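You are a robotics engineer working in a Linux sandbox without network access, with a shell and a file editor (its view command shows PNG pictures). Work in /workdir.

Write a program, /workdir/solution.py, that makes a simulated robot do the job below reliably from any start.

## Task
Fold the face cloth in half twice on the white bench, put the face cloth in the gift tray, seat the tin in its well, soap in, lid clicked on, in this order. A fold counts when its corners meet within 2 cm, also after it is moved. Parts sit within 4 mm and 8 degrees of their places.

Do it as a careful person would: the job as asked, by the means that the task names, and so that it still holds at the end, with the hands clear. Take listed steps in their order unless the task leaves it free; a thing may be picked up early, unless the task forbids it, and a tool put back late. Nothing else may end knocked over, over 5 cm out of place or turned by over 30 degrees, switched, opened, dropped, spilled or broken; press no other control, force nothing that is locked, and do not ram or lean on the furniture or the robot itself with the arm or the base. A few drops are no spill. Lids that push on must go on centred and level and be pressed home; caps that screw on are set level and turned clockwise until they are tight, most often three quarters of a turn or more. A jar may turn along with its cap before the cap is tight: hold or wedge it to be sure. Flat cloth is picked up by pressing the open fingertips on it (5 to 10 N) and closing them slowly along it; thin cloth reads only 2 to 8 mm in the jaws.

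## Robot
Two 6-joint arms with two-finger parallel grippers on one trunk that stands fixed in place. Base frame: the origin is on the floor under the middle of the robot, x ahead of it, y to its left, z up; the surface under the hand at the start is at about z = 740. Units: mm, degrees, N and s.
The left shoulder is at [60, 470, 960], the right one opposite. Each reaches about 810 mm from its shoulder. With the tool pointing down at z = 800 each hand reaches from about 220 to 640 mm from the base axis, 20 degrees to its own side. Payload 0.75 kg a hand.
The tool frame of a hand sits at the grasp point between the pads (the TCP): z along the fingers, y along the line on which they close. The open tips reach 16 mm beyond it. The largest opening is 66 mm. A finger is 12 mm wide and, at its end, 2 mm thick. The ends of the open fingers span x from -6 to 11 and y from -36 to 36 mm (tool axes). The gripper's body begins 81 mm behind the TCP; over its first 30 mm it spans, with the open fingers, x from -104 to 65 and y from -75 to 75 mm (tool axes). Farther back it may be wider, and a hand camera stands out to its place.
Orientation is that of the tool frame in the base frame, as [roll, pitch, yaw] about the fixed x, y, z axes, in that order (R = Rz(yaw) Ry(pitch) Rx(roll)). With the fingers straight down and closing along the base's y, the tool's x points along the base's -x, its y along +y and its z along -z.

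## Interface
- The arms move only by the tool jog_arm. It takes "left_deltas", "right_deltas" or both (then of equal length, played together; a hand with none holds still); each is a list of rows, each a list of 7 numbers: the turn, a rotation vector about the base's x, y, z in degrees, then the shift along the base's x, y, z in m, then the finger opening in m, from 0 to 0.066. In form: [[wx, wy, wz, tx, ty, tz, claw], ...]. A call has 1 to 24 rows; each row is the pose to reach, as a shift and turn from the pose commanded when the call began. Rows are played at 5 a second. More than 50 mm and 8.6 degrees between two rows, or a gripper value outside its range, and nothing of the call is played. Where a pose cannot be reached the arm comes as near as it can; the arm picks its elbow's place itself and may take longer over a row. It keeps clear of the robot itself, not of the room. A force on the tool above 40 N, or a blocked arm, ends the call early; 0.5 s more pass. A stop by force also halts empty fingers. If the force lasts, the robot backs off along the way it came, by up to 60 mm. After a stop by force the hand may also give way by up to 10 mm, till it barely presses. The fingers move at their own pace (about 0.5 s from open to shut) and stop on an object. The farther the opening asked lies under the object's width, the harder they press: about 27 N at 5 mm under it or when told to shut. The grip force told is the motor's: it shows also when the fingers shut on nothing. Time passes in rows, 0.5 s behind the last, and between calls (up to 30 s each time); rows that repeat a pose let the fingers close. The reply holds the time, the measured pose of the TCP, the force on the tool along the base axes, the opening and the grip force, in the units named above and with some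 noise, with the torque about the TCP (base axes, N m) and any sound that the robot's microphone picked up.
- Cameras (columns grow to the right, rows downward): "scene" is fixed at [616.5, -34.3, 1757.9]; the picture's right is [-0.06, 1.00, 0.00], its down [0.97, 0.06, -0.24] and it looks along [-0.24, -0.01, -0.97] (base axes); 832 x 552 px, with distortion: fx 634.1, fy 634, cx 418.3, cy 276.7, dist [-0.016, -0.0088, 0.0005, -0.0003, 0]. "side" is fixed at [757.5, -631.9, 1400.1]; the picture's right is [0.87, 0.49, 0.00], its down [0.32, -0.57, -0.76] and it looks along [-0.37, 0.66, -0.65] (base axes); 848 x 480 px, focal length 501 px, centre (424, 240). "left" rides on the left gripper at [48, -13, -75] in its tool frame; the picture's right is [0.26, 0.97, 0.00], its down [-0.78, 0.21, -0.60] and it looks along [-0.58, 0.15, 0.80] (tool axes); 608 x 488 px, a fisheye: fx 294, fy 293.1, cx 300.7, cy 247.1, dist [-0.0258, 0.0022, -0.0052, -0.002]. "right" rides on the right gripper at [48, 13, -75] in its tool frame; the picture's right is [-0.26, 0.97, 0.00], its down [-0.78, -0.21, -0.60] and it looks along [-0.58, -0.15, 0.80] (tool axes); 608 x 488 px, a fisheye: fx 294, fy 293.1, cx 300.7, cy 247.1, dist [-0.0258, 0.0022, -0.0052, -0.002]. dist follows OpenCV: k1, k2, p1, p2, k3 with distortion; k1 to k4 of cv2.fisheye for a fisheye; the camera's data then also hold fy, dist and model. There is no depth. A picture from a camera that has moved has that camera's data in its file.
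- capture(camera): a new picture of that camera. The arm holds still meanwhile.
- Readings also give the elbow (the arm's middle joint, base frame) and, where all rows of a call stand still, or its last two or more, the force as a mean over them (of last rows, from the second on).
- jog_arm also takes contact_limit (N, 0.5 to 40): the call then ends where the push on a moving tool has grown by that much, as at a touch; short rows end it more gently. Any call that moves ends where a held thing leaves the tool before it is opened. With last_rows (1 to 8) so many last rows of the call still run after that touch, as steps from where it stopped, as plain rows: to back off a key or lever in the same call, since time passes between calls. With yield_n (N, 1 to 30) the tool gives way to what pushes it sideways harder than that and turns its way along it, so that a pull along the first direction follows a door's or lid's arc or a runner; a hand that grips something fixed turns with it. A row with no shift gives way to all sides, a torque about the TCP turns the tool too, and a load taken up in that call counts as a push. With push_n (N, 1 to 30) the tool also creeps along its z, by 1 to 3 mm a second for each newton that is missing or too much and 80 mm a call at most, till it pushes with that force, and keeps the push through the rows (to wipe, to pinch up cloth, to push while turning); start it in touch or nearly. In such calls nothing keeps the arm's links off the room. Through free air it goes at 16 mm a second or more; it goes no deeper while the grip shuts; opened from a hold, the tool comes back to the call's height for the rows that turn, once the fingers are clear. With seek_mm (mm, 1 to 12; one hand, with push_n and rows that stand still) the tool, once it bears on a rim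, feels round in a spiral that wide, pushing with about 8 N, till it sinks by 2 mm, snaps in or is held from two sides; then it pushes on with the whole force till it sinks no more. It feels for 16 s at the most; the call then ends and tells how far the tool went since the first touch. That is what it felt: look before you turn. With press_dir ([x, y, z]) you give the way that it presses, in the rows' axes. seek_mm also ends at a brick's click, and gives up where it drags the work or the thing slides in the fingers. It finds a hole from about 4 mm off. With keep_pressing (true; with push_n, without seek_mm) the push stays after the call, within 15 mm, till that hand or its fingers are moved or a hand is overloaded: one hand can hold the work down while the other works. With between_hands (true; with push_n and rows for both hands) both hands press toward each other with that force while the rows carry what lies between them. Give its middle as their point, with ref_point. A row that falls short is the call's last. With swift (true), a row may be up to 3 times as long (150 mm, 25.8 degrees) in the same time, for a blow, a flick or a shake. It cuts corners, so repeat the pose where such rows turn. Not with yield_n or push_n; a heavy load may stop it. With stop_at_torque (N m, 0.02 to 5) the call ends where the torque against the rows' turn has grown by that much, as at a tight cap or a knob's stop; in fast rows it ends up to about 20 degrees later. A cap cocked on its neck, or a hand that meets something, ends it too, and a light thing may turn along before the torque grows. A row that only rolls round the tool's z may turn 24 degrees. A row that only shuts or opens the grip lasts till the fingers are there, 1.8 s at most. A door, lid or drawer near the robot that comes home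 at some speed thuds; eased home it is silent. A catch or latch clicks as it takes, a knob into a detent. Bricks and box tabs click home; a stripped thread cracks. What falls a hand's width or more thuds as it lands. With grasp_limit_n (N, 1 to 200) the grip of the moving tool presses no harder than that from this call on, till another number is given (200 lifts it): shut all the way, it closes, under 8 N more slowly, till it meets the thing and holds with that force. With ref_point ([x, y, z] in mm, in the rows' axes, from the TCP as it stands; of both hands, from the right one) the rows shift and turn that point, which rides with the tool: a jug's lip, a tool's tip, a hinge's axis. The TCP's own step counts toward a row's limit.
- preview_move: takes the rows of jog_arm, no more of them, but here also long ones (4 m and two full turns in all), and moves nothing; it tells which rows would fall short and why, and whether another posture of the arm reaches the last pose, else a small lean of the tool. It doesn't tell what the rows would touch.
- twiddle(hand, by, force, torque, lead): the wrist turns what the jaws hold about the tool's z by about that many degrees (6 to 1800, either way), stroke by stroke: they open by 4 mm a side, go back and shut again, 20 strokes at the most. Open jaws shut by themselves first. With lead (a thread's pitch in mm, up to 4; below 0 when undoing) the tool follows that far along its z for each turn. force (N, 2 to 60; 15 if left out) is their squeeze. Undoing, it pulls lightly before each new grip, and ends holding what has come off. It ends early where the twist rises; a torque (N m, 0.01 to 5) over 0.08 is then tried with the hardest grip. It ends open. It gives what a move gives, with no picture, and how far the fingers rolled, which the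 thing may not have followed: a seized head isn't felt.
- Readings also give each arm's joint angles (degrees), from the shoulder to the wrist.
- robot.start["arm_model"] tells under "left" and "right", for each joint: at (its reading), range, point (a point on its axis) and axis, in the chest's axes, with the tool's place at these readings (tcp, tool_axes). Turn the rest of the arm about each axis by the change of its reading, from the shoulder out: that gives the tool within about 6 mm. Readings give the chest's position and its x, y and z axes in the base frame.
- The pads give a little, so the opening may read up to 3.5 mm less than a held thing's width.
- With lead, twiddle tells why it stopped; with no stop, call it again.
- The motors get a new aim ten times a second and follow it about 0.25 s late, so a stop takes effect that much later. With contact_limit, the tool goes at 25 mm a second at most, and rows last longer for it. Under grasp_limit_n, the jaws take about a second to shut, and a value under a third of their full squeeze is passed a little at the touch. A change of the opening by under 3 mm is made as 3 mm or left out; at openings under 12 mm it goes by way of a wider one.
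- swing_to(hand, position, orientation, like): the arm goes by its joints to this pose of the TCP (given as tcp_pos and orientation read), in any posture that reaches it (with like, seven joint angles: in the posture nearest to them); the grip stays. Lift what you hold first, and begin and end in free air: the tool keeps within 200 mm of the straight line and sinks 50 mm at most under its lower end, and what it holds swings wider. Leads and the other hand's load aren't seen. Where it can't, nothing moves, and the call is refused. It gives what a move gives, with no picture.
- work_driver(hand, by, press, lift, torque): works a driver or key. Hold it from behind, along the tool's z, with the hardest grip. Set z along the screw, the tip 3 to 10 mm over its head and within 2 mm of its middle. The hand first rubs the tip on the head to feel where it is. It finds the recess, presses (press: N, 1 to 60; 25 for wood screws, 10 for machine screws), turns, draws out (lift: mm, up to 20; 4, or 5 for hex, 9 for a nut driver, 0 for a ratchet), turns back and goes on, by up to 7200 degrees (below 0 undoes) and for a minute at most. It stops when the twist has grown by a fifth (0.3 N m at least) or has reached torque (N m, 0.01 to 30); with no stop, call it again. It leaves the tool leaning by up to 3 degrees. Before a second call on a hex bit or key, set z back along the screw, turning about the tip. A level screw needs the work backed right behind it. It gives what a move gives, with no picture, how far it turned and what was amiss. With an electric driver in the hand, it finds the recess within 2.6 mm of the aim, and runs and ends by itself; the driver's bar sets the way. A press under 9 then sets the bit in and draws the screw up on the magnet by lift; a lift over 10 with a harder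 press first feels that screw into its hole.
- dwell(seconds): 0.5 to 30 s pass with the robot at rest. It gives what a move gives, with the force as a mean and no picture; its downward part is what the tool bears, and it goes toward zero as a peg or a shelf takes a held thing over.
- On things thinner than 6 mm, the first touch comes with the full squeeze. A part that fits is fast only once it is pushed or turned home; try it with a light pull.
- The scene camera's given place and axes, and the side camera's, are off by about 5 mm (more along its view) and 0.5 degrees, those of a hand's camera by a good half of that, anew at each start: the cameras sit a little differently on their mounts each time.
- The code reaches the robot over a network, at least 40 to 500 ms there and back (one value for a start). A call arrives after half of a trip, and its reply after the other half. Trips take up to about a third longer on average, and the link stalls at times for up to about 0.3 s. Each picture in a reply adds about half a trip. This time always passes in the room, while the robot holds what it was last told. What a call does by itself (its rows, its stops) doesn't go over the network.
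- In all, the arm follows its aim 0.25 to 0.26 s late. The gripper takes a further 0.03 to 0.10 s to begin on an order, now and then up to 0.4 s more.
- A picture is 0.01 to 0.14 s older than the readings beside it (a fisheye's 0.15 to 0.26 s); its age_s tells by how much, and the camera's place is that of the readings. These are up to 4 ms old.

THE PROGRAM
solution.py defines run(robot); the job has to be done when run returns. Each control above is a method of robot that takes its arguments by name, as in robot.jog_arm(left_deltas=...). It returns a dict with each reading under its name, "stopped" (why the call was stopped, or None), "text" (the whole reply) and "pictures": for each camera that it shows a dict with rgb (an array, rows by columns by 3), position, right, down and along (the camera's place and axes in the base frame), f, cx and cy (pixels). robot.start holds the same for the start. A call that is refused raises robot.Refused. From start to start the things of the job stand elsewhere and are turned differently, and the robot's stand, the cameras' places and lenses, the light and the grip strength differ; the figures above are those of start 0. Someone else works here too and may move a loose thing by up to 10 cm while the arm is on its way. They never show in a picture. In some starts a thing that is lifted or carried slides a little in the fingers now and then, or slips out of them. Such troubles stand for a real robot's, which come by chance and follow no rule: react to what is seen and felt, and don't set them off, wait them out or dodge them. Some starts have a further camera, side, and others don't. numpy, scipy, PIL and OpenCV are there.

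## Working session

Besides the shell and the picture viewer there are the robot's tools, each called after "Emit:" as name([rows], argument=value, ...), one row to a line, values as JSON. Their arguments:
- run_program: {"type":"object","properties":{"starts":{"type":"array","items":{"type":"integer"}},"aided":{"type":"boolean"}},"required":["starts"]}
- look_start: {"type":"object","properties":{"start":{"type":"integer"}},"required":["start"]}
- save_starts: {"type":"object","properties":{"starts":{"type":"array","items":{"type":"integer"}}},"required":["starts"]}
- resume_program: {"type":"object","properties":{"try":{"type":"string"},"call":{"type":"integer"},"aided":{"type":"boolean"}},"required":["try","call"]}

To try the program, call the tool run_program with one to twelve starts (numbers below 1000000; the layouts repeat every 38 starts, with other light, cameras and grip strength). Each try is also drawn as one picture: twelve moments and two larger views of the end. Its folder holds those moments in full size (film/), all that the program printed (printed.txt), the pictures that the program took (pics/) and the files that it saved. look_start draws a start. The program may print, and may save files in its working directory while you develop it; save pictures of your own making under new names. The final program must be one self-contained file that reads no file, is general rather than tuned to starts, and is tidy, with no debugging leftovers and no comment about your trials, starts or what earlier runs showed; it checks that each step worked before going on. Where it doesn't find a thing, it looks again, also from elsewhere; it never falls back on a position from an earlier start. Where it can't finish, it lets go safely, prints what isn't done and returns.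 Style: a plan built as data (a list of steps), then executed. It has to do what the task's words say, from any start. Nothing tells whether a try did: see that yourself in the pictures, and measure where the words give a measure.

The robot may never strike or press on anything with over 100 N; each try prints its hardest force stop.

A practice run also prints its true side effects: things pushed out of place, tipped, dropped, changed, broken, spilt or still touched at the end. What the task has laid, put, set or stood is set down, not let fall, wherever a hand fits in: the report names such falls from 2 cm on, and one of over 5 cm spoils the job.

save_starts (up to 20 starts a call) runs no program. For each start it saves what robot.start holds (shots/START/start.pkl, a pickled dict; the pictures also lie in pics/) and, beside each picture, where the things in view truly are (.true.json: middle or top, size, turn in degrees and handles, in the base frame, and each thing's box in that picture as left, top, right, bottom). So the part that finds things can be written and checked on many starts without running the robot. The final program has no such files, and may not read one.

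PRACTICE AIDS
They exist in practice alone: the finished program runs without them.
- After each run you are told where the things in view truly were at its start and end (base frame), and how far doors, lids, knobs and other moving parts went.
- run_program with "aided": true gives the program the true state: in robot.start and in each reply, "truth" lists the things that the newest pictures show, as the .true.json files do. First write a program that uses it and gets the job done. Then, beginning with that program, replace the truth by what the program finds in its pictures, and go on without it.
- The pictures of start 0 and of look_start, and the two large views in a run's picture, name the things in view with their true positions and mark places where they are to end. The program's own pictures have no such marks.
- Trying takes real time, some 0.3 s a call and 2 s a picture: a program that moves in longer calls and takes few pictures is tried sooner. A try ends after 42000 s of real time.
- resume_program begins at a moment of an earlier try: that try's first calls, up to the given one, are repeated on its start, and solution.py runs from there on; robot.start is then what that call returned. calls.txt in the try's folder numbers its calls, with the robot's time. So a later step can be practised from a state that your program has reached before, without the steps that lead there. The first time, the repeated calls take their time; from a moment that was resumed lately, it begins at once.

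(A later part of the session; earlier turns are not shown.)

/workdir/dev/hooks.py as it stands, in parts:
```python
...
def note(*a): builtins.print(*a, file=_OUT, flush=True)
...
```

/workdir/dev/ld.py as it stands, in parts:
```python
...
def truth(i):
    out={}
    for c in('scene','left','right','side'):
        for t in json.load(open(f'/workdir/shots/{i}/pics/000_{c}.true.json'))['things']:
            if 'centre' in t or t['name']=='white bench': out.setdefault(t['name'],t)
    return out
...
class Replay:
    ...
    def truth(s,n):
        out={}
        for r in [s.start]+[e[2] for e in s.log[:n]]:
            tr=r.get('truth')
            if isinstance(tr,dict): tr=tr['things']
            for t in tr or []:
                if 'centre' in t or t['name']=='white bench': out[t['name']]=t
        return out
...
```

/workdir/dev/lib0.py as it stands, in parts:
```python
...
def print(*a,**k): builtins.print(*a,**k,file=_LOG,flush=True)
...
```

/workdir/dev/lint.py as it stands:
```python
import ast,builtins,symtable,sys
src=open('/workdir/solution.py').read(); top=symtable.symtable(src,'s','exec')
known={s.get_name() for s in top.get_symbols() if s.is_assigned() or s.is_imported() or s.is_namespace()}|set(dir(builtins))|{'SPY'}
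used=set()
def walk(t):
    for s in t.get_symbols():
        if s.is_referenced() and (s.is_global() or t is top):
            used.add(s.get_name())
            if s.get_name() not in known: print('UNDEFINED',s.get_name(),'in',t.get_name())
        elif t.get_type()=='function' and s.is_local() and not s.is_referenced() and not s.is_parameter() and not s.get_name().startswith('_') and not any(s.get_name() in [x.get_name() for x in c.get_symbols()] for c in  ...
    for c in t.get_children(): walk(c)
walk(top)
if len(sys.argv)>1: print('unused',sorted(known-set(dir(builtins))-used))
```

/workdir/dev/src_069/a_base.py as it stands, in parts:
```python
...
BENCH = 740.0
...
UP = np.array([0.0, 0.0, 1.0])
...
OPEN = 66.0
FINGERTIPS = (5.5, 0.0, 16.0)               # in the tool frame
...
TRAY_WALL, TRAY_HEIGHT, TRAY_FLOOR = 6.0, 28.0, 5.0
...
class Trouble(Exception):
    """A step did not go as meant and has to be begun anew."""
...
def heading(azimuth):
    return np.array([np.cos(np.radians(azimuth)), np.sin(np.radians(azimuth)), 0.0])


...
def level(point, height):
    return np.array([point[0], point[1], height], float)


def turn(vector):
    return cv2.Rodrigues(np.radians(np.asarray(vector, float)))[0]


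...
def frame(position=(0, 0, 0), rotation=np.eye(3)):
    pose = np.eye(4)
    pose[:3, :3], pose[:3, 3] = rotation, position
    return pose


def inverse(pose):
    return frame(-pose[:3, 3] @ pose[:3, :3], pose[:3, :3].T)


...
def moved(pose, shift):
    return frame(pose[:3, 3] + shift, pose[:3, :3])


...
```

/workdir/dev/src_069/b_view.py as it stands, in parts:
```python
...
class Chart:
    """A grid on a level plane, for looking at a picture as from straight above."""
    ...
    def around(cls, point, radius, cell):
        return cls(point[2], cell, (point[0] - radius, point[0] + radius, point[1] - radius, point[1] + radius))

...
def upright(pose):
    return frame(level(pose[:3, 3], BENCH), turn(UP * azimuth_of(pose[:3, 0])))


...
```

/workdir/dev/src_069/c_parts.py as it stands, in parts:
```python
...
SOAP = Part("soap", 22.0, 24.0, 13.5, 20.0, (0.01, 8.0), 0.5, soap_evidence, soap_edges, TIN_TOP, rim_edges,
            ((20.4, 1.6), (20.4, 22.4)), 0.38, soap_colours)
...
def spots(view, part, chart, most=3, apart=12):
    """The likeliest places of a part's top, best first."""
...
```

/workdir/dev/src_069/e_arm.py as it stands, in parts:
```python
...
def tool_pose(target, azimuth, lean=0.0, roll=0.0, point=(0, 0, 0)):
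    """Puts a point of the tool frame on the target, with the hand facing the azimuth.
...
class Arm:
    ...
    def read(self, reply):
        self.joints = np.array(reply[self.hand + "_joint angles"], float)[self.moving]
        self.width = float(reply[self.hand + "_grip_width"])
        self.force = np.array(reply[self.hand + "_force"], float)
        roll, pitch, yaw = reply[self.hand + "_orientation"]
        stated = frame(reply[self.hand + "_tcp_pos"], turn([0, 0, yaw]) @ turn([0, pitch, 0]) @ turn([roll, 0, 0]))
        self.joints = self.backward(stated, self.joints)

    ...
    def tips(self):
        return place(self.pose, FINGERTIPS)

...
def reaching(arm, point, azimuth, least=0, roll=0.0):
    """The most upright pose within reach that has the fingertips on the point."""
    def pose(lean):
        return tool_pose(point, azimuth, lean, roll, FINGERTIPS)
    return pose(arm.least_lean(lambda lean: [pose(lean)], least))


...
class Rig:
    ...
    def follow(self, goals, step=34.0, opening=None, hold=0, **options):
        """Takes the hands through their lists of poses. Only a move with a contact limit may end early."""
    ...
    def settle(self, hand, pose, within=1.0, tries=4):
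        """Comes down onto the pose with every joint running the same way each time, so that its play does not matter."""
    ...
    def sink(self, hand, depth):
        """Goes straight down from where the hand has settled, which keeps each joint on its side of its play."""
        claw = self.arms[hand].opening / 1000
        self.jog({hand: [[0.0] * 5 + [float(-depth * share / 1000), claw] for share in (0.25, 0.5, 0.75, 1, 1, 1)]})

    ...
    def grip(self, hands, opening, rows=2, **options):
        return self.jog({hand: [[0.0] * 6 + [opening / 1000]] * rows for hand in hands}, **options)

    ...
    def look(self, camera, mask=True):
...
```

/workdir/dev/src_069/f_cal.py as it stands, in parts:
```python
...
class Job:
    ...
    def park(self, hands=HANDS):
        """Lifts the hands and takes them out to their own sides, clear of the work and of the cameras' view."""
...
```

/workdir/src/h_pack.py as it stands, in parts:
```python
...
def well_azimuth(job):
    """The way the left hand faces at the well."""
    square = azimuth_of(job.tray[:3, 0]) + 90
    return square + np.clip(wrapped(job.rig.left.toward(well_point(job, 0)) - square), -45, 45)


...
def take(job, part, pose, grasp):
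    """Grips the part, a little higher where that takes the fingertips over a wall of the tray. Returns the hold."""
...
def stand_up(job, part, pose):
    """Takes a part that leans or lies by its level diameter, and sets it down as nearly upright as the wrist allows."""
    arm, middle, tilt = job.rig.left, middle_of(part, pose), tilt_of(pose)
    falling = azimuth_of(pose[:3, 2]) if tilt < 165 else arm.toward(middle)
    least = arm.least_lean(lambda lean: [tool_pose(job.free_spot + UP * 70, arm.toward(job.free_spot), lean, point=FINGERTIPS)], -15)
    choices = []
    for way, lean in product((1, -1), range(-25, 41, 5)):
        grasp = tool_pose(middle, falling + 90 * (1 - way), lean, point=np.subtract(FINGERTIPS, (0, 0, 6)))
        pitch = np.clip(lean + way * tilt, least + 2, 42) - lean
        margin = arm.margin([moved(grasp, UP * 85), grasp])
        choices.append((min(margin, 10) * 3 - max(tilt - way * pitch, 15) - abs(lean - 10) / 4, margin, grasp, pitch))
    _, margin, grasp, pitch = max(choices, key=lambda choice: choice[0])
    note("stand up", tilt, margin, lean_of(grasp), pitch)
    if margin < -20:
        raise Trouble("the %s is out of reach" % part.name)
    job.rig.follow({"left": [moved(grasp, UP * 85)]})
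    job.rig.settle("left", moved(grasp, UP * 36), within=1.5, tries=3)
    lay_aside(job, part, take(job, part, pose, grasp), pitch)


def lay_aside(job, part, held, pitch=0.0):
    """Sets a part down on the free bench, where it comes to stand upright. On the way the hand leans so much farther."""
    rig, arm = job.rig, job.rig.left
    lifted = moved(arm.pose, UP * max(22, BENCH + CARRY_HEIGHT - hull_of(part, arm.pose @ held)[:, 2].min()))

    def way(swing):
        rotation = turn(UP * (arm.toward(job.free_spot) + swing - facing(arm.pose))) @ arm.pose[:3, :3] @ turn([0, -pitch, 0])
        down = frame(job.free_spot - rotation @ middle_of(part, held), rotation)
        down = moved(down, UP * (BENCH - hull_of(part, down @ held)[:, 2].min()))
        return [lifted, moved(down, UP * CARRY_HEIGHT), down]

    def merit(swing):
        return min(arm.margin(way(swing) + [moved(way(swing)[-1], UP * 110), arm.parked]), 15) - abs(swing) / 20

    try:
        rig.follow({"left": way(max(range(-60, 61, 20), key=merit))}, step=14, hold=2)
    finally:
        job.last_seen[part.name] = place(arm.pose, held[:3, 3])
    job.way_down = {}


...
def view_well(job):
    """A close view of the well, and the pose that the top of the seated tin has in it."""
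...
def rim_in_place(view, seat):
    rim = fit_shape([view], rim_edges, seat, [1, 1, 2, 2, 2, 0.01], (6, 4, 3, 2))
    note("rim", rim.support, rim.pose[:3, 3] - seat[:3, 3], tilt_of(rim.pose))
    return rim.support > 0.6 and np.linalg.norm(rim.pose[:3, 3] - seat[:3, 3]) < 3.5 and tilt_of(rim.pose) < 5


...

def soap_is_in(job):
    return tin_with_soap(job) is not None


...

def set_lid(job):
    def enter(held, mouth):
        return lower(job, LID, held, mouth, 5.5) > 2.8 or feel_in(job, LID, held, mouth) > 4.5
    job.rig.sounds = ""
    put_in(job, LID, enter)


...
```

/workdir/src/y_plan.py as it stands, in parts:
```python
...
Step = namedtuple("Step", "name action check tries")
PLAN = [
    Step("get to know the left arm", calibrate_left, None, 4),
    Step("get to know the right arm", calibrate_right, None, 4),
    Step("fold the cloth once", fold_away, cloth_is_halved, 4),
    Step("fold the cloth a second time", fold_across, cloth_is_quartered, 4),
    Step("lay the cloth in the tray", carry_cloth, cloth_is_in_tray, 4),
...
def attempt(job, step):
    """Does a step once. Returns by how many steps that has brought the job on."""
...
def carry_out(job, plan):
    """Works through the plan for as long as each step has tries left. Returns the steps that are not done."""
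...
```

```bash
cd /workdir; cat dev/hooks.py; cat dev/v2.py; python3 dev/v2.py 071_start260:172,188,192,197; grep -n "def let_go_safely" -A32 src/*.py | cut -d- -f3- | head -60
```

```text
# ---- dev hooks
import pickle, builtins, sys, traceback, time as _time
np.set_printoptions(precision=1, suppress=True, linewidth=200)
_OUT = open('out.txt', 'w')
def note(*a): builtins.print(*a, file=_OUT, flush=True)
class Spy:
    def __init__(s, robot):
        s.robot, s.start, s.Refused, s.log, s.truth, s.time = robot, robot.start, robot.Refused, [], {}, 0
        s.take(robot.start)
    def take(s, r):
        tr = r.get('truth')
        if isinstance(tr, dict): tr = tr['things']
        for t in tr or []:
            if 'centre' in t or t['name'] == 'white bench': s.truth[t['name']] = t
        s.time = r.get('time', s.time)
    def __getattr__(s, name):
        def call(**k):
            r = getattr(s.robot, name)(**k); s.take(r)
            s.log.append((name, k, r))
            if name == 'capture': note(len(s.log), 'capture', k['camera'])
            else:
                hs = [h for h in HANDS if h + '_deltas' in k]
                note(len(s.log), name, 't', r.get('time'), {a: b for a, b in k.items() if 'deltas' not in a} or '',
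                     *['%s n%d %s F%s w%s' % (h[0], len(k[h + '_deltas']), np.array(r[h + '_tcp_pos']), np.array(r[h + '_force']), r[h + '_grip_width']) for h in hs], r['stopped'] or '')
            return r
        return call
LAYOUTS={(528, -172): 0, (504, -229): 1, (535, -55): 2, (547, -192): 3, (502, -126): 4, (569, -114): 5, (519, -187): 6, (561, -174): 7, (515, -216): 8, (456, -69): 9, (541, -204): 10, (516, -167): 11, (496, -126): 12, (450, -85): 13, (570, -78): 14, (480, -226): 15, (510, -221): 16, (486, -248): 17, (524, -122): 18, (516, -221): 19, (559, -143): 20, (504, -21): 21, (517, -96): 22, (467, -146): 23, (525, -134): 24, (550, -177): 25, (521, -64): 26, (471, -132): 27, (498, -128): 28, (501, -223): 29, (464, -2): 30, (434, -138): 31, (486, -108): 32, (501, -93): 33, (495, -196): 34, (539, -171): 35, (533, -148): 36, (532, -252): 37}
def layout():
    c=[t for t in (SPY.start['truth']['things'] if isinstance(SPY.start['truth'],dict) else SPY.start['truth']) if t['name']=='face cloth'][0]['centre']
    return LAYOUTS[min(LAYOUTS,key=lambda k:abs(k[0]-c[0])+abs(k[1]-c[1]))]
def run(robot):
    global SPY
    SPY = Spy(robot); job = Job(SPY); SPY.job = job; SPY.extra = {}
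    try: experiment(job)
    except Exception: builtins.print(traceback.format_exc().split('\n')[-2][-200:]); note(traceback.format_exc())
    finally:
        for e in SPY.log:
            for p in e[2].get('pictures', {}).values(): p.pop('rgb', None)
        cal = {h: (a.offsets, a.shift, a.mount) for h, a in job.rig.arms.items()}
        st = {**SPY.start, "pictures": {c: {k: v for k, v in p.items() if k != "rgb"} for c, p in SPY.start["pictures"].items()}}
        pickle.dump(dict(start=st, log=SPY.log, cal=cal, fixed=job.rig.fixed, tray=job.tray, extra=SPY.extra), open('log.pkl', 'wb'))
def prepare(job):
    calibrate_left(job); t=SPY.truth['gift tray']; SPY.W=job.tray@inverse(frame(level(t['centre'],740),turn(UP*t['yaw']))); SPY.W=frame(job.tray[:3,3]-level(t['centre'],740))
    calibrate_right(job); tcorners(); note('cal',job.rig.right.offsets,job.rig.right.shift,SPY.W[:3,3])
ORDER=[]
def tcorners():
    c=np.array(SPY.truth['face cloth']['own_corners'],float)
    if not ORDER:
        a=np.degrees(np.arctan2(*(c-c.mean(0))[:,[1,0]].T)); ORDER.extend(int(np.argmin(np.abs(wrapped(a-t)))) for t in (135,-135,-45,45))
    return place(SPY.W,c[ORDER])
def I(a): return ' '.join('%d'%round(x) for x in np.ravel(a))
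NAMES={'tin':'soap tin','soap':'round soap','lid':'soap tin lid'}
LOOKS={}; P={}
def probe(job,tag,data=None):
    job=SPY.job; rig=job.rig
    if tag in('spot','hover','gripped','held','well','opened','seated'):
        arm=rig.left; SPY.extra.setdefault('parts',[]).append((tag,len(SPY.log),arm.pose,arm.width,[tuple(d) if isinstance(d,Fit) else d for d in data],dict(SPY.truth)))
        if tag=='well' or NAMES[data[0]] not in SPY.truth: return
        t=SPY.truth['gift tray']; T=SPY.W@frame(level(t['centre'],740),turn(UP*t['yaw']))
        name,f=data[:2]; t=SPY.truth[NAMES[name]]; h={'tin':28,'soap':24,'lid':13}[name]; c=place(SPY.W,t['centre'])
        note('##',tag,name,'true',c,'tilt',t['tilt'],'in tray',place(inverse(T),c+UP*h/2),'tips-top',arm.tips-c-UP*h/2,
             *(['fit-true',place(f.pose,(0,0,-h/2))-c,'tilt %.1f sup %.2f seen %.2f'%(tilt_of(f.pose),f.support,f.seen)] if f else ['nofit'])); return
    for c in LOOKS.get(tag,[]): rig.look(c)
    c=tcorners(); tips={h:a.tips for h,a in rig.arms.items()}
    SPY.extra.setdefault('probe',[]).append((tag,len(SPY.log),c,tips,{h:a.width for h,a in rig.arms.items()},data,SPY.truth['face cloth']['top_z'],dict(P),{h:a.pose for h,a in rig.arms.items()}))
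    note('##',tag,c.round().tolist())
    if tag in('fold2','carried','end'): print(tag[0]+'%d'%np.linalg.norm(c[:,None,:2]-c[:,:2],axis=2).max(),end=' ')
import sys,glob,cv2; sys.path.insert(0,'/workdir/dev')
from ld import *
ims=[]
for a in sys.argv[1:]:
    run,ns=a.split(':')
    for n in ns.split(','):
        im=cv2.imread(glob.glob('/workdir/runs/%s/pics/%03d_*.png'%(run,int(n)))[0])[:,:,::-1].copy()
        if im.shape[1]==608: im=im[0:340,130:470].copy()
        cv2.putText(im,n,(5,20),0,.7,(255,0,0),2); ims.append(im)
grid(ims,min(len(ims),4),340)
src/f_cal.py:16:    def let_go_safely(self):
        """Sets down what the hands hold, opens them and takes them away."""
        rig, way_down, self.way_down = self.rig, self.way_down, {}
        with suppress(Trouble):
            for hand in way_down:
                rig.grip([hand], 0)
            if any(rig.arms[hand].width > 2 for hand in way_down):
                rig.follow({hand: [rig.arms[hand].raised_to(poses[0][2, 3])] + poses for hand, poses in way_down.items()}, step=16, hold=2)
        for hand, arm in rig.arms.items():
            with suppress(Trouble):
                rig.grip([hand], min(arm.width + 24, OPEN), 3)
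                self.park([hand])

    def park(self, hands=HANDS):
        """Lifts the hands and takes them out to their own sides, clear of the work and of the cameras' view."""
        goals = {}
        for hand in hands:
            arm = self.rig.arms[hand]
            if self.rig.distance(hand, arm.parked) > 25:
                goals[hand] = [arm.raised_to(BENCH + 130), arm.parked]
        if goals:
            self.rig.follow(goals, step=44, hold=1)

    def aim(self, hand, target, distance, swing=0.0, lean=10):
        """A pose within reach whose camera has the target in the free part of its picture."""
        arm = self.rig.arms[hand]
        for extra in range(0, 300, 20):
            for angle in range(lean, 51, 2):
                pose = tool_pose(target, arm.toward(target) + swing, angle,
                                 point=(30 - 0.22 * (distance + extra + 75), 0, distance + extra))
                if arm.reaches(pose, 8):
                    return pose
        raise Trouble("no view within reach")
```

View /workdir/dev/img/a.png

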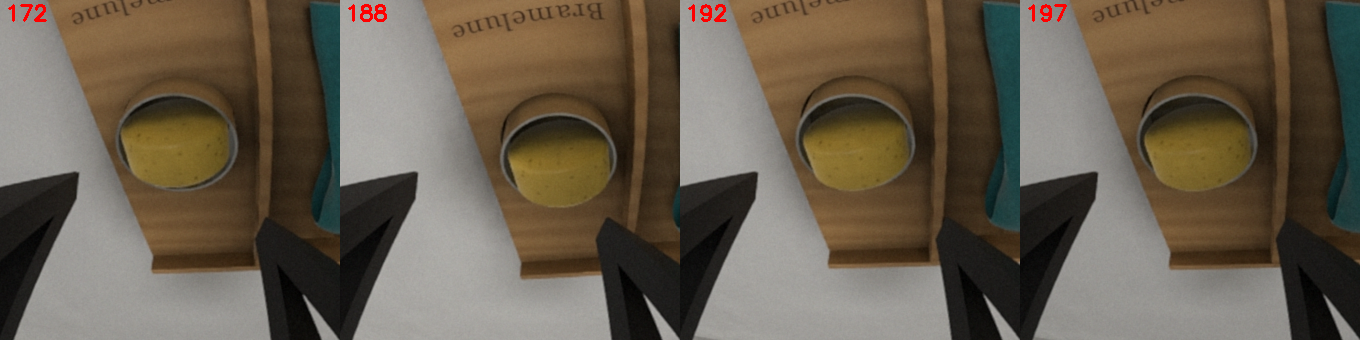

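```bash
cd /workdir; cp dev/src_069/y_plan.py src/y_plan.py; cp dev/src_069/h_pack.py src/h_pack.py
python3 - <<'E'
p='src/h_pack.py'; s=open(p).read()
a=s.index('def soap_is_in(job):'); b=s.index('def set_lid(job):')
s=s[:a]+'''def feel_over_tin(job, mouth):
    """Shuts the fingers just above the tin. If they meet the soap, it stands on its edge, and they take it out."""
    rig, arm, azimuth = job.rig, job.rig.left, well_azimuth(job)
    rig.settle("left", reaching(arm, mouth + UP * 8, azimuth, 12), within=1.5)
    rig.grip(["left"], 0, 4, grasp_limit_n=SOAP.squeeze)
    note("felt", arm.width, arm.tips - mouth)
    if not SOAP.height / 2 < arm.width < 2 * SOAP.radius + 3:
        rig.grip(["left"], OPEN, 3)
        rig.follow({"left": [moved(arm.pose, UP * 22)]}, step=11)
        return
    rig.grip(["left"], arm.width + 10, 3)
    rig.sink("left", arm.tips[2] - mouth[2] - 3)
    rig.grip(["left"], 0, 4)
    note("took", arm.width, arm.tips - mouth)
    axis = heading(azimuth + (90 if arm.width < SOAP.height + 7 else 0))
    middle = level(mouth, BENCH + TRAY_FLOOR + 2 + SOAP.radius)
    lay_aside(job, SOAP, inverse(arm.pose) @ frame(middle + axis * SOAP.height / 2, turn(90 * np.cross(UP, axis))))
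    raise Trouble("the soap stood on its edge in the tin and has been taken out")


def soap_is_in(job):
    view, seat = view_well(job)
    found = spots(view, SOAP, Chart.around(seat[:3, 3], 60, 1.0), 1)
    off = min((np.linalg.norm(spot - seat[:3, 3]) for spot in found), default=np.inf)
    note("soap off", off)
    if off < 18:
        feel_over_tin(job, seat[:3, 3])
    return off < 8 and rim_in_place(view, seat)


'''+s[b:]
open(p,'w').write(s)
E
cat > dev/x37.py <<'E'
SWING=0
def experiment(job):
    global well_azimuth
    carry_out(job,PLAN[:1]); t=SPY.truth['gift tray']; SPY.W=frame(job.tray[:3,3]-level(t['centre'],740)); job.near_edge=280; job.free_spot=np.array([400.,-20,740])
    def state(): job.park(); job.rig.look('scene'); print([(n[-4:],SPY.truth[n]['centre'],SPY.truth[n].get('tilt')) for n in('round soap','soap tin','gift tray')])
    state(); usual=well_azimuth; well_azimuth=lambda job:usual(job)+SWING
    ok=attempt(job,Step('check',lambda job:None,soap_is_in,1)); state(); well_azimuth=usual
    left=carry_out(job,PLAN[6:])
    if left: print('FAILED',left[0].name)
E
grep -n "free_spot" src/*.py | head; dev/rbuild3.sh x37 260
```

```text
src/f_cal.py:11:        self.free_spot = None       # a place on the bench that is clear once the cloth has gone
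src/g_fold.py:89:    job.free_spot = site + (-85, -40, 0)
src/h_pack.py:182:    least = arm.least_lean(lambda lean: [tool_pose(job.free_spot + UP * 70, arm.toward(job.free_spot), lean, point=FINGERTIPS)], -15)
src/h_pack.py:204:        rotation = turn(UP * (arm.toward(job.free_spot) + swing - facing(arm.pose))) @ arm.pose[:3, :3] @ turn([0, -pitch, 0])
src/h_pack.py:205:        down = frame(job.free_spot - rotation @ middle_of(part, held), rotation)
2032 solution.py
```

Emit:
resume_program(try="069_start260", call=124, aided=true)

```text
start 260: the program ran to its end; ended at 810 s after 264 calls; force stops 0; side effects: none; picture: runs/072_start260/film.png
truly, at the start (base frame, mm): face cloth middle [486.0, -108.0, 743.0], its own corners [[303.0, 17.0, 743.0], [360.0, -280.0, 743.0], [660.0, -227.0, 743.0], [601.0, 69.0, 743.0]], 100% lying open; white bench top [680.0, 290.0, 740.0], turned -90.0 degrees; gift tray top [587.0, 353.0, 745.0], turned -91.0 degrees; gift tray middle [587.0, 315.0, 754.0], turned -91.0 degrees; soap tin middle [312.0, 419.0, 758.0], turned -103.0 degrees; round soap middle [366.0, 305.0, 758.0], turned 90.0 degrees; soap tin lid middle [344.0, 152.0, 750.0], turned 108.0 degrees; tin board middle [366.0, 305.0, 743.0], turned -90.0 degrees
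truly, at the end (base frame, mm): face cloth middle [588.0, 350.0, 758.0], its own corners [[519.0, 424.0, 757.0], [513.0, 408.0, 760.0], [525.0, 410.0, 770.0], [520.0, 421.0, 748.0]], 28% lying open; white bench top [680.0, 290.0, 740.0], turned -90.0 degrees; gift tray top [587.0, 352.0, 745.0], turned -91.0 degrees; gift tray middle [587.0, 314.0, 754.0], turned -91.0 degrees; soap tin middle [583.0, 202.0, 759.0], turned 158.0 degrees; round soap middle [584.0, 201.0, 760.0], turned 33.0 degrees; soap tin lid middle [583.0, 202.0, 770.0], turned 106.0 degrees; tin board middle [366.0, 305.0, 743.0], turned -90.0 degrees
[('soap', [581.0, 205.0, 769.0], 94), (' tin', [584.0, 204.0, 759.0], 0), ('tray', [587.0, 316.0, 754.0], 0)]
[('soap', [587.0, 204.0, 769.0], 94), (' tin', [586.0, 204.0, 759.0], 0), ('tray', [587.0, 316.0, 754.0], 0)]
put the soap in the tin: the soap was missed
put the soap in the tin: move stopped: stopped in row 3 (left hand): the held thing left the tool; the commanded pose is now the measured one
put the soap in the tin: not achieved in this attempt
put the soap in the tin: the soap has moved
put the soap in the tin: not achieved in this attempt
put the soap in the tin: the soap was missed
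put the soap in the tin: not achieved in this attempt
put the soap in the tin: the soap was missed
put the soap in the tin: not achieved in this attempt
put the soap in the tin: the soap has moved
put the soap in the tin: not achieved in this attempt
put the soap in the tin: the soap had tumbled and has been set down
put the soap in the tin: not achieved in this attempt
put the soap in the tin: the soap had tumbled and has been set down
put the soap in the tin: not achieved in this attempt
```

```bash
cd /workdir; cp dev/sol_069.py solution.py; grep -nE "felt|took|soap off|##|tumbled|stand up|left the" runs/072_start260/out.txt | cut -c1-210 | head -70
```

```text
14:soap off 2.8284271247461903
18:felt 0.0 [ 3.8 -1.8 17.8]
28:## spot soap true [582.9 202.1 769. ] tilt 94 in tray [112.   2.  41.] tips-top [-7.   1.2 50.6] fit-true [-2.5  0.6  4.8] tilt 24.3 sup 0.67 seen 1.00
29:stand up 24.278316519806122 16.772422599411286 10.000000000000028 24.278316519806125
35:## gripped soap true [581.9 202.1 770. ] tilt 94 in tray [112.   1.  42.] tips-top [ -1.7   0.5 -13.6] fit-true [-1.5  0.6  3.8] tilt 24.3 sup 1.00 seen 1.00
41:soap off 10.295630140987
44:felt 37.0 [-1.6  0.4  5.1]
48:took 38.3 [-1.4 -0.4  3.8]
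49:39 jog_arm t 321.9  l n24 [584.7 200.1 824.3] F[-6.4  3.5 -1. ] w0.0 stopped in row 3 (left hand): the held thing left the tool; the commanded pose is now the measured one
57:## spot soap true [581.9 201.1 769. ] tilt 94 in tray [113.   1.  41.] tips-top [ 5.8 -1.3 54.1] fit-true [ 0.6 -3.1 -7.2] tilt 15.8 sup 0.55 seen 1.00
64:tumbled (np.float64(0.48328311240482935), 17.440062947739666)
65:## spot soap true [581.9 201.1 769. ] tilt 94 in tray [113.   1.  41.] tips-top [ 4.2 36.4 92.1] fit-true [-2.3  2.9  1.6] tilt 17.4 sup 0.48 seen 1.00
70:## hover soap true [581.9 201.1 769. ] tilt 94 in tray [113.   1.  41.] tips-top [-9.1  5.1  8.2] fit-true [-2.3  1.6  2.1] tilt 17.4 sup 0.26 seen 1.00
76:soap off 10.816653826391969
80:felt 0.0 [ 1.9 -2.4 17.6]
88:## spot soap true [582.9 200.1 769. ] tilt 94 in tray [113.   2.  41.] tips-top [-12.    5.6  54.2] nofit
95:tumbled (np.float64(0.5114609859043917), 15.53815853475133)
96:## spot soap true [582.9 200.1 769. ] tilt 94 in tray [113.   2.  41.] tips-top [-13.4  45.1  91.2] fit-true [-1.9 -0.4  2.5] tilt 15.5 sup 0.51 seen 1.00
101:## hover soap true [582.9 200.1 769. ] tilt 94 in tray [113.   2.  41.] tips-top [ 5.4 -7.1 10.2] fit-true [-2.1  0.4  4.5] tilt 15.5 sup 0.50 seen 1.00
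104:## gripped soap true [579.9 201.1 769. ] tilt 94 in tray [111.   -0.1  41. ] tips-top [  2.2  -3.1 -10.9] fit-true [ 0.9 -0.6  4.5] tilt 15.5 sup 1.00 seen 1.00
110:soap off 8.06225774829855
114:felt 0.0 [ 2.9 -2.2 17.7]
122:## spot soap true [581.9 200.1 770. ] tilt 94 in tray [112.   2.  42.] tips-top [-3.6  0.5 51.4] fit-true [-2.2  1.7  4.3] tilt 26.1 sup 0.69 seen 1.00
129:tumbled (np.float64(0.48415912904692854), 19.39827935509398)
130:## spot soap true [581.9 200.1 770. ] tilt 94 in tray [112.   2.  42.] tips-top [-3.8 36.7 90.2] fit-true [-4.2  1.7  3. ] tilt 19.4 sup 0.48 seen 1.00
131:stand up 19.39827935509398 24.87335220750097 14.999999999999972 -7.0
137:## gripped soap true [579.9 201.1 770. ] tilt 94 in tray [111.   -1.1  42. ] tips-top [ -2.8   0.9 -10. ] fit-true [-2.2  0.7  3. ] tilt 19.4 sup 1.00 seen 1.00
143:soap off 8.06225774829855
147:felt 0.0 [ 3.5 -2.6 17.5]
155:## spot soap true [581.9 198.1 769. ] tilt 94 in tray [114.   1.  41.] tips-top [-11.8   9.6  53.5] fit-true [  8.3  -9.4 -11.3] tilt 30.6 sup 0.59 seen 1.00
162:tumbled (np.float64(0.5138860960722617), 13.444414702212706)
163:## spot soap true [581.9 198.1 769. ] tilt 94 in tray [114.   1.  41.] tips-top [-12.1  44.8  92.2] fit-true [-0.3 -0.4  1.3] tilt 13.4 sup 0.51 seen 1.00
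168:## hover soap true [581.9 198.1 769. ] tilt 94 in tray [114.   1.  41.] tips-top [ 3.6 -7.9 11.1] fit-true [-2.4  0.5  4.7] tilt 16.8 sup 0.55 seen 1.00
172:## hover soap true [581.9 198.1 769. ] tilt 94 in tray [114.   1.  41.] tips-top [ 3.8 -2.  11.5] fit-true [-1.9 -0.2  4.5] tilt 16.8 sup 0.36 seen 1.00
178:soap off 10.63014581273465
182:felt 0.0 [ 2.8 -2.5 17.4]
190:## spot soap true [582.9 199.1 769. ] tilt 94 in tray [113.   2.  41.] tips-top [-2.7  0.1 52.3] nofit
197:tumbled (np.float64(0.4606625714267714), 23.145771077399203)
198:## spot soap true [582.9 199.1 769. ] tilt 94 in tray [113.   2.  41.] tips-top [-4.6 36.2 91.9] fit-true [-3.3  0.4  2.2] tilt 23.1 sup 0.46 seen 1.00
199:stand up 23.145771077399203 21.891347728099788 14.999999999999972 -7.0
205:## gripped soap true [582.9 200.1 769. ] tilt 94 in tray [112.   2.  41.] tips-top [-2.2 -0.3 -6.5] fit-true [-3.3 -0.6  2.2] tilt 23.1 sup 1.00 seen 1.00
213:soap off inf
219:## spot soap true [405.9 -16.9 762. ] tilt 94 in tray [ 332.  -171.2   34. ] tips-top [-11.2   1.6  56.4] nofit
226:tumbled (np.float64(0.5045148877153829), 95.59818692726793)
227:## spot soap true [405.9 -16.9 762. ] tilt 94 in tray [ 332.  -171.2   34. ] tips-top [ 6.8 36.4 98.1] fit-true [-0.7 -1.3  1.1] tilt 95.6 sup 0.50 seen 1.00
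228:stand up 95.59818692726793 9.518030262164409 40.0 -32.0
234:## gripped soap true [404.9 -18.9 762. ] tilt 94 in tray [ 334.1 -172.2   34. ] tips-top [  0.1  -5.7 -13.3] fit-true [0.3 0.7 1.1] tilt 95.6 sup 1.00 seen 1.00
241:soap off inf
247:## spot soap true [415.9 -38.9 752. ] tilt 0 in tray [ 353.9 -160.8   24. ] tips-top [-23.7  34.3  69.7] fit-true [-1.2  1.2  0.6] tilt 0.0 sup 1.00 seen 1.00
254:tumbled (np.float64(0.6807690341985977), 4.1675841973816565)
255:## spot soap true [415.9 -38.9 752. ] tilt 0 in tray [ 353.9 -160.8   24. ] tips-top [ -8.9  69.3 108.5] fit-true [-1.5  0.4 -0.9] tilt 4.2 sup 0.68 seen 1.00
260:## hover soap true [415.9 -38.9 752. ] tilt 0 in tray [ 353.9 -160.8   24. ] tips-top [-3.7  1.7  8.8] fit-true [-2.1  1.7  0.6] tilt 0.7 sup 0.98 seen 1.00
263:## gripped soap true [412.9 -39.9 752. ] tilt 1 in tray [ 354.9 -163.8   24. ] tips-top [ -1.1   1.  -12.7] fit-true [0.9 2.7 0.6] tilt 0.7 sup 1.00 seen 1.00
267:## held soap true [578.9 194.1 819. ] tilt 2 in tray [118.1  -1.9  91. ] tips-top [ -0.9   0.4 -13.1] fit-true [-0.8  0.3  0. ] tilt 1.3 sup 0.93 seen 0.74
273:## held soap true [580.9 199.1 791. ] tilt 0 in tray [113.  -0.  63.] tips-top [ -0.5   0.5 -12.6] fit-true [-0.4  0.3  0.4] tilt 0.2 sup 0.91 seen 0.74
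277:## held soap true [579.9 199.1 790. ] tilt 0 in tray [113.  -1.  62.] tips-top [ -1.1   0.6 -12.6] fit-true [-1.   0.4  0.5] tilt 0.1 sup 0.86 seen 0.74
281:## held soap true [580.9 199.1 788. ] tilt 1 in tray [113.  -0.  60.] tips-top [ -1.    0.8 -12.4] fit-true [-0.9  0.8  0.6] tilt 0.5 sup 0.81 seen 0.74
286:## opened soap true [580.9 198.1 760. ] tilt 0 in tray [114.  -0.  32.] tips-top [-1.1  1.   6.5] nofit
290:soap off 4.123105625617661
294:felt 0.0 [-1.3  0.5  5.8]
303:## spot lid true [339.9 150.1 750. ] tilt 8 in tray [ 166.2 -240.1   16.5] tips-top [-1.   0.7 75.6] fit-true [-0.6  1.5 -0.2] tilt 8.2 sup 0.73 seen 1.00
308:## hover lid true [339.9 150.1 750. ] tilt 8 in tray [ 166.2 -240.1   16.5] tips-top [-2.1 -0.2  8.1] fit-true [-1.   1.6  0.9] tilt 7.7 sup 0.88 seen 1.00
311:## gripped lid true [338.9 149.1 750. ] tilt 7 in tray [ 167.2 -241.1   16.5] tips-top [-1.8  2.7 -8.1] fit-true [0.  2.6 0.9] tilt 7.7 sup 1.00 seen 1.00
315:## held lid true [579.9 197.1 797. ] tilt 1 in tray [115.   -1.   63.5] tips-top [-1.7  0.5 -8.7] fit-true [-0.7  0.2  0.7] tilt 1.3 sup 0.89 seen 0.91
320:## held lid true [579.9 199.1 786. ] tilt 1 in tray [113.   -1.   52.5] tips-top [-1.5  0.1 -8.8] fit-true [-0.7 -0.1  0.8] tilt 0.2 sup 0.91 seen 0.90
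324:## held lid true [579.9 199.1 784. ] tilt 1 in tray [113.   -1.   50.5] tips-top [-1.1  0.3 -9.1] fit-true [-0.2 -0.   0.4] tilt 0.1 sup 0.88 seen 0.90
329:## opened lid true [579.9 199.1 771. ] tilt 0 in tray [113.   -1.   37.5] tips-top [-1.3 -0.2 -5.9] nofit
333:## seated lid true [579.9 199.1 771. ] tilt 0 in tray [113.   -1.   37.5] tips-top [ 2.8 -3.9 45.5] fit-true [ 0.  -0.4  0.5] tilt 0.4 sup 0.94 seen 1.00
337:## seated lid true [579.9 199.1 771. ] tilt 0 in tray [113.   -1.   37.5] tips-top [-0.7  2.7 42.5] fit-true [-0.4 -0.2  0.8] tilt 0.6 sup 0.95 seen 1.00
351:## seated lid true [578.9 200.1 770. ] tilt 0 in tray [112.1  -2.   36.5] tips-top [-0.2 -1.  43.1] fit-true [-0.5  0.2  0.5] tilt 0.6 sup 0.94 seen 1.00
```

```bash
cd /workdir; sed -n 200,208p runs/072_start260/out.txt | cut -c1-200
python3 - <<'E'
p='src/h_pack.py'; s=open(p).read()
a=s.index('def feel_over_tin(job, mouth):'); b=s.index('def soap_is_in(job):')
s=s[:a]+'''def feel_over_tin(job, mouth):
    """Shuts the fingers just above the tin. If they meet the soap, it stands on its edge, and they take it out by its faces."""
    rig, arm = job.rig, job.rig.left
    for azimuth in well_azimuth(job) + np.array([0, 45, -45]):
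        rig.settle("left", reaching(arm, mouth + UP * 8, azimuth, 12), within=1.5)
        height = arm.tips[2]
        rig.grip(["left"], 0, 4, grasp_limit_n=10)
        width, ridden_up = arm.width, arm.tips[2] > height + 4
        note("felt", width, height - mouth[2], arm.tips - mouth)
        if abs(width - SOAP.height) < 4 and not ridden_up:
            axis, middle = heading(azimuth + 90), level(mouth, BENCH + TRAY_FLOOR + 2 + SOAP.radius)
            rig.grip(["left"], 0, grasp_limit_n=SOAP.squeeze)
            lay_aside(job, SOAP, inverse(arm.pose) @ frame(middle + axis * SOAP.height / 2, turn(90 * np.cross(UP, axis))))
            raise Trouble("the soap stood on its edge in the tin and has been taken out")
        rig.grip(["left"], OPEN, 3)
        rig.follow({"left": [moved(arm.pose, UP * 22)]}, step=11)
        if not (ridden_up or 5 < width < 2 * SOAP.radius + 3):
            return
    raise Trouble("the soap sticks out of the tin")


'''+s[b:]
open(p,'w').write(s)
E
dev/rbuild3.sh x37 260
```

```text
154 jog_arm t 583.7  l n13 [589.  203.3 862.2] F[-10.4   7.2   0.1] w66.0 
155 jog_arm t 586.3  l n9 [586.4 200.2 812. ] F[ 1.8 -0.1  2.3] w66.0 
156 jog_arm t 589.1  l n10 [586.  197.3 819.4] F[1.4 1.  3.4] w66.0 
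157 jog_arm t 591.1  l n6 [584.7 198.1 791.1] F[ 1.  -0.5  1.6] w66.0 
158 jog_arm t 592.5 {'grasp_limit_n': 20.0} l n2 [585.2 198.4 792.2] F[-5.   3.1  5.8] w43.6 
## gripped soap true [582.9 200.1 769. ] tilt 94 in tray [112.   2.  41.] tips-top [-2.2 -0.3 -6.5] fit-true [-3.3 -0.6  2.2] tilt 23.1 sup 1.00 seen 1.00
159 jog_arm t 598.1  l n24 [405.5 -24.5 819.4] F[-6.6  9.6 -0.6] w43.6 
160 jog_arm t 600.1  l n6 [406.7 -27.1 784.9] F[-0.6  1.3 10.8] w43.6 
161 jog_arm t 602.5  l n3 [407.2 -26.8 784.9] F[ 2.8 -3.1  0.7] w65.7 
2033 solution.py
```

Emit:
resume_program(try="069_start260", call=124, aided=true)

```text
start 260: the program ran to its end; ended at 613 s after 165 calls; force stops 0; side effects: none; picture: runs/073_start260/film.png
truly, at the start (base frame, mm): face cloth middle [486.0, -108.0, 743.0], its own corners [[303.0, 17.0, 743.0], [360.0, -280.0, 743.0], [660.0, -227.0, 743.0], [601.0, 69.0, 743.0]], 100% lying open; white bench top [680.0, 290.0, 740.0], turned -90.0 degrees; gift tray top [587.0, 353.0, 745.0], turned -91.0 degrees; gift tray middle [587.0, 315.0, 754.0], turned -91.0 degrees; soap tin middle [312.0, 419.0, 758.0], turned -103.0 degrees; round soap middle [366.0, 305.0, 758.0], turned 90.0 degrees; soap tin lid middle [344.0, 152.0, 750.0], turned 108.0 degrees; tin board middle [366.0, 305.0, 743.0], turned -90.0 degrees
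truly, at the end (base frame, mm): face cloth middle [588.0, 352.0, 758.0], its own corners [[519.0, 425.0, 757.0], [513.0, 410.0, 760.0], [525.0, 411.0, 771.0], [520.0, 422.0, 748.0]], 28% lying open; white bench top [680.0, 290.0, 740.0], turned -90.0 degrees; gift tray top [587.0, 353.0, 745.0], turned -91.0 degrees; gift tray middle [587.0, 316.0, 754.0], turned -91.0 degrees; soap tin middle [584.0, 205.0, 759.0], turned 167.0 degrees; round soap middle [390.0, -15.0, 762.0], turned -163.0 degrees; soap tin lid middle [344.0, 152.0, 750.0], turned 108.0 degrees; tin board middle [366.0, 305.0, 743.0], turned -90.0 degrees
[('soap', [581.0, 205.0, 769.0], 94), (' tin', [584.0, 204.0, 759.0], 0), ('tray', [587.0, 316.0, 754.0], 0)]
check: the soap stood on its edge in the tin and has been taken out
check: not achieved in this attempt
[('soap', [406.0, -12.0, 762.0], 94), (' tin', [584.0, 205.0, 759.0], 0), ('tray', [587.0, 316.0, 754.0], 0)]
put the soap in the tin: the soap is out of reach
put the soap in the tin: not achieved in this attempt
put the soap in the tin: the soap is out of reach
put the soap in the tin: not achieved in this attempt
put the soap in the tin: the soap is out of reach
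put the soap in the tin: not achieved in this attempt
put the soap in the tin: the soap is out of reach
put the soap in the tin: not achieved in this attempt
put the soap in the tin: the soap is out of reach
put the soap in the tin: not achieved in this attempt
put the soap in the tin: the soap is out of reach
put the soap in the tin: not achieved in this attempt
put the soap in the tin: the soap is out of reach
put the soap in the tin: not achieved in this attempt
put the soap in the tin: the soap had tumbled and has been set down
put the soap in the tin: not achieved in this attempt
FAILED put the soap in the tin
```

```bash
cd /workdir; grep -E "felt|stand up" runs/073_start260/out.txt | cut -c1-120; sed -n 70,92p src/g_fold.py
python3 - <<'E'
p='src/h_pack.py'; s=open(p).read()
s=s.replace('''take(job, part, pose, grasp), pitch)''','''take(job, part, pose, grasp), (0, -pitch, 0))''')
s=s.replace('''def lay_aside(job, part, held, pitch=0.0):
    """Sets a part down on the free bench, where it comes to stand upright. On the way the hand leans so much farther."""''','''def lay_aside(job, part, held, tipping=(0, 0, 0)):
    """Sets a part down on the free bench, where it comes to stand upright. On the way the hand turns so, in its own axes."""''')
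s=s.replace('''@ turn([0, -pitch, 0])''','''@ turn(tipping)''')
s=s.replace('''            axis, middle = heading(azimuth + 90), level(mouth, BENCH + TRAY_FLOOR + 2 + SOAP.radius)
            rig.grip(["left"], 0, grasp_limit_n=SOAP.squeeze)
            lay_aside(job, SOAP, inverse(arm.pose) @ frame(middle + axis * SOAP.height / 2, turn(90 * np.cross(UP, axis))))
''','''            axis, middle = heading(azimuth + 90), level(mouth, BENCH + TRAY_FLOOR + 2 + SOAP.radius)
            on_edge = frame(middle + axis * SOAP.height / 2, turn(90 * np.cross(UP, axis)))
            rig.grip(["left"], 0, grasp_limit_n=SOAP.squeeze)
            lay_aside(job, SOAP, inverse(arm.pose) @ on_edge, (38, 0, 0))
''')
open(p,'w').write(s)
E
grep -n "lay_aside" src/*.py dev/m1[12].py
```

```text
felt 39.3 8.477312050128035 [-1.2 -0.3  7.5]
felt 36.6 8.438686840677633 [ 0.6 -0.2  9.2]
felt 21.8 13.16614432237543 [ 0.4 -0.7  9.1]
stand up 97.8286168968513 -90.0 25.0 67.0
stand up 87.56334597981599 -90.0 25.0 67.0
stand up 85.73917576239249 -90.0 25.0 67.0
stand up 82.55542192931495 -90.0 25.0 67.0
stand up 83.7242790157047 -90.0 25.0 67.0
stand up 86.50006543534606 -90.0 25.0 67.0
stand up 85.51295087399549 -90.0 25.0 67.0
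stand up 30.604946021236756 6.718720283283929 25.0 -17.0
           within=2, opening=fold.opening, hold=1)
    check_unmoved(job, outline)
    for hand, pose in grips.items():
        arm, press = rig.arms[hand], dict(push_n=fold.push, press_dir=[0, 0, -1])
        rig.follow({hand: [moved(arm.pose, UP * (pose[2, 3] + fold.layers - arm.pose[2, 3]))]}, step=6)
        for _ in range(4):
            height = arm.pose[2, 3]
            rig.grip([hand], fold.opening, 3, **press)
            if height - arm.pose[2, 3] < 2 and arm.force[2] > fold.push - 1:
                break
        closing = [[0.0] * 6 + [share * fold.opening / 1000] for share in (1, 0.8, 0.6, 0.4, 0)]
        rig.jog({hand: closing}, grasp_limit_n=200, **press)


def fold_away(job):
    """The first fold: both hands take the near corners, draw the cloth within reach and lay them on the far ones."""
    rig = job.rig
    outline = survey_cloth(job, 0)
    corners, site = corners_of(outline), folding_site(job.scene, outline)
    job.free_spot = site + (-85, -40, 0)
    across = unit(corners[0] - corners[1])
    ahead, grips = np.cross(across, UP), {}
    for hand, corner in zip(HANDS, corners):
src/h_pack.py:158:        lay_aside(job, part, held)
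src/h_pack.py:195:    lay_aside(job, part, take(job, part, pose, grasp), (0, -pitch, 0))
src/h_pack.py:198:def lay_aside(job, part, held, tipping=(0, 0, 0)):
src/h_pack.py:408:            lay_aside(job, SOAP, inverse(arm.pose) @ on_edge, (38, 0, 0))
```

```bash
cd /workdir; python3 - <<'E'
p='src/h_pack.py'; s=open(p).read()
s=s.replace('''    for way, lean in product((1, -1), range(-25, 41, 5)):
        grasp = tool_pose(middle, falling + 90 * (1 - way), lean, point=np.subtract(FINGERTIPS, (0, 0, 6)))
''','''    for way, lean, roll in product((1, -1), range(-25, 41, 5), (0, 15, -15)):
        grasp = tool_pose(middle, falling + 90 * (1 - way), lean, roll, np.subtract(FINGERTIPS, (0, 0, 6)))
''')
s=s.replace('''        choices.append((min(margin, 10) * 3 - max(tilt - way * pitch, 15) - abs(lean - 10) / 4, margin, grasp, pitch))
''','''        choices.append((min(margin, 10) * 3 - max(tilt - way * pitch, 15) - abs(lean - 10) / 4 - abs(roll), margin, grasp, pitch))
''')
open(p,'w').write(s)
E
cat > dev/x38.py <<'E'
def experiment(job):
    carry_out(job,PLAN[:1]); t=SPY.truth['gift tray']; SPY.W=frame(job.tray[:3,3]-level(t['centre'],740)); job.near_edge=280; job.free_spot=np.array([400.,-20,740])
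    def state(): job.park(); job.rig.look('scene'); print([(n[-4:],SPY.truth[n]['centre'],SPY.truth[n].get('tilt')) for n in('round soap','soap tin','gift tray')])
    state(); job.last_seen['soap']=np.array([405.,-12,774])
    left=carry_out(job,PLAN[6:])
    if left: print('FAILED',left[0].name)
E
grep -n "" runs/073_start260/calls.txt | sed -n 150,175p | tr '\n' ';'; grep -nE "felt|capture" runs/073_start260/out.txt | head -16 | cut -c1-60;  dev/rbuild3.sh x37 260
```

```text
150:150 288.6 s jog_arm;151:151 290.1 s jog_arm;152:152 295.3 s jog_arm;153:153 298.1 s jog_arm;154:154 300.9 s jog_arm;155:155 303.7 s jog_arm;156:156 307.1 s jog_arm;157:157 308.3 s jog_arm;158:158 314.1 s jog_arm;159:159 316.1 s jog_arm;160:160 318.1 s jog_arm;161:161 322.1 s jog_arm;162:162 323.7 s jog_arm;163:163 324.0 s capture;164:164 324.5 s capture;165:165 328.6 s jog_arm;166:166 328.8 s capture;167:167 332.2 s jog_arm;168:168 332.4 s capture;169:169 335.6 s jog_arm;170:170 335.9 s capture;171:171 339.1 s jog_arm;172:172 339.4 s capture;173:173 345.4 s jog_arm;174:174 350.0 s jog_arm;175:175 351.4 s jog_arm;2:2 capture scene
4:4 capture left
6:6 capture left
8:8 capture left
10:10 capture scene
11:11 capture scene
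13:13 capture left
18:felt 39.3 8.477312050128035 [-1.2 -0.3  7.5]
24:felt 36.6 8.438686840677633 [ 0.6 -0.2  9.2]
32:felt 21.8 13.16614432237543 [ 0.4 -0.7  9.1]
39:35 capture scene
40:36 capture scene
43:38 capture left
46:40 capture left
48:42 capture left
50:44 capture left
2034 solution.py
```

Emit:
resume_program(try="069_start260", call=124, aided=true)

```text
start 260: the program ran to its end; ended at 2220 s after 848 calls; force stops 0; side effects: none; picture: runs/074_start260/film.png
truly, at the start (base frame, mm): face cloth middle [486.0, -108.0, 743.0], its own corners [[303.0, 17.0, 743.0], [360.0, -280.0, 743.0], [660.0, -227.0, 743.0], [601.0, 69.0, 743.0]], 100% lying open; white bench top [680.0, 290.0, 740.0], turned -90.0 degrees; gift tray top [587.0, 353.0, 745.0], turned -91.0 degrees; gift tray middle [587.0, 315.0, 754.0], turned -91.0 degrees; soap tin middle [312.0, 419.0, 758.0], turned -103.0 degrees; round soap middle [366.0, 305.0, 758.0], turned 90.0 degrees; soap tin lid middle [344.0, 152.0, 750.0], turned 108.0 degrees; tin board middle [366.0, 305.0, 743.0], turned -90.0 degrees
truly, at the end (base frame, mm): face cloth middle [588.0, 352.0, 758.0], its own corners [[519.0, 425.0, 757.0], [513.0, 410.0, 760.0], [525.0, 411.0, 771.0], [520.0, 422.0, 748.0]], 28% lying open; white bench top [680.0, 290.0, 740.0], turned -90.0 degrees; gift tray top [587.0, 354.0, 745.0], turned -91.0 degrees; gift tray middle [587.0, 316.0, 754.0], turned -91.0 degrees; soap tin middle [585.0, 205.0, 759.0], turned 154.0 degrees; round soap middle [423.0, -5.0, 726.0], turned 20.0 degrees; soap tin lid middle [344.0, 152.0, 750.0], turned 108.0 degrees; tin board middle [366.0, 305.0, 743.0], turned -90.0 degrees
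[('soap', [581.0, 205.0, 769.0], 94), (' tin', [584.0, 204.0, 759.0], 0), ('tray', [587.0, 316.0, 754.0], 0)]
check: the soap stood on its edge in the tin and has been taken out
check: not achieved in this attempt
[('soap', [422.0, -5.0, 726.0], 180), (' tin', [585.0, 205.0, 759.0], 0), ('tray', [587.0, 316.0, 754.0], 0)]
put the soap in the tin: the soap was not found
put the soap in the tin: not achieved in this attempt
put the soap in the tin: the soap was not found
put the soap in the tin: not achieved in this attempt
put the soap in the tin: the soap was not found
put the soap in the tin: not achieved in this attempt
put the soap in the tin: the soap was not found
put the soap in the tin: not achieved in this attempt
put the soap in the tin: the soap was not found
put the soap in the tin: not achieved in this attempt
put the soap in the tin: the soap was not found
put the soap in the tin: not achieved in this attempt
put the soap in the tin: the soap was not found
put the soap in the tin: not achieved in this attempt
put the soap in the tin: the soap was not found
put the soap in the tin: not achieved in this attempt
FAILED put the soap in the tin
```

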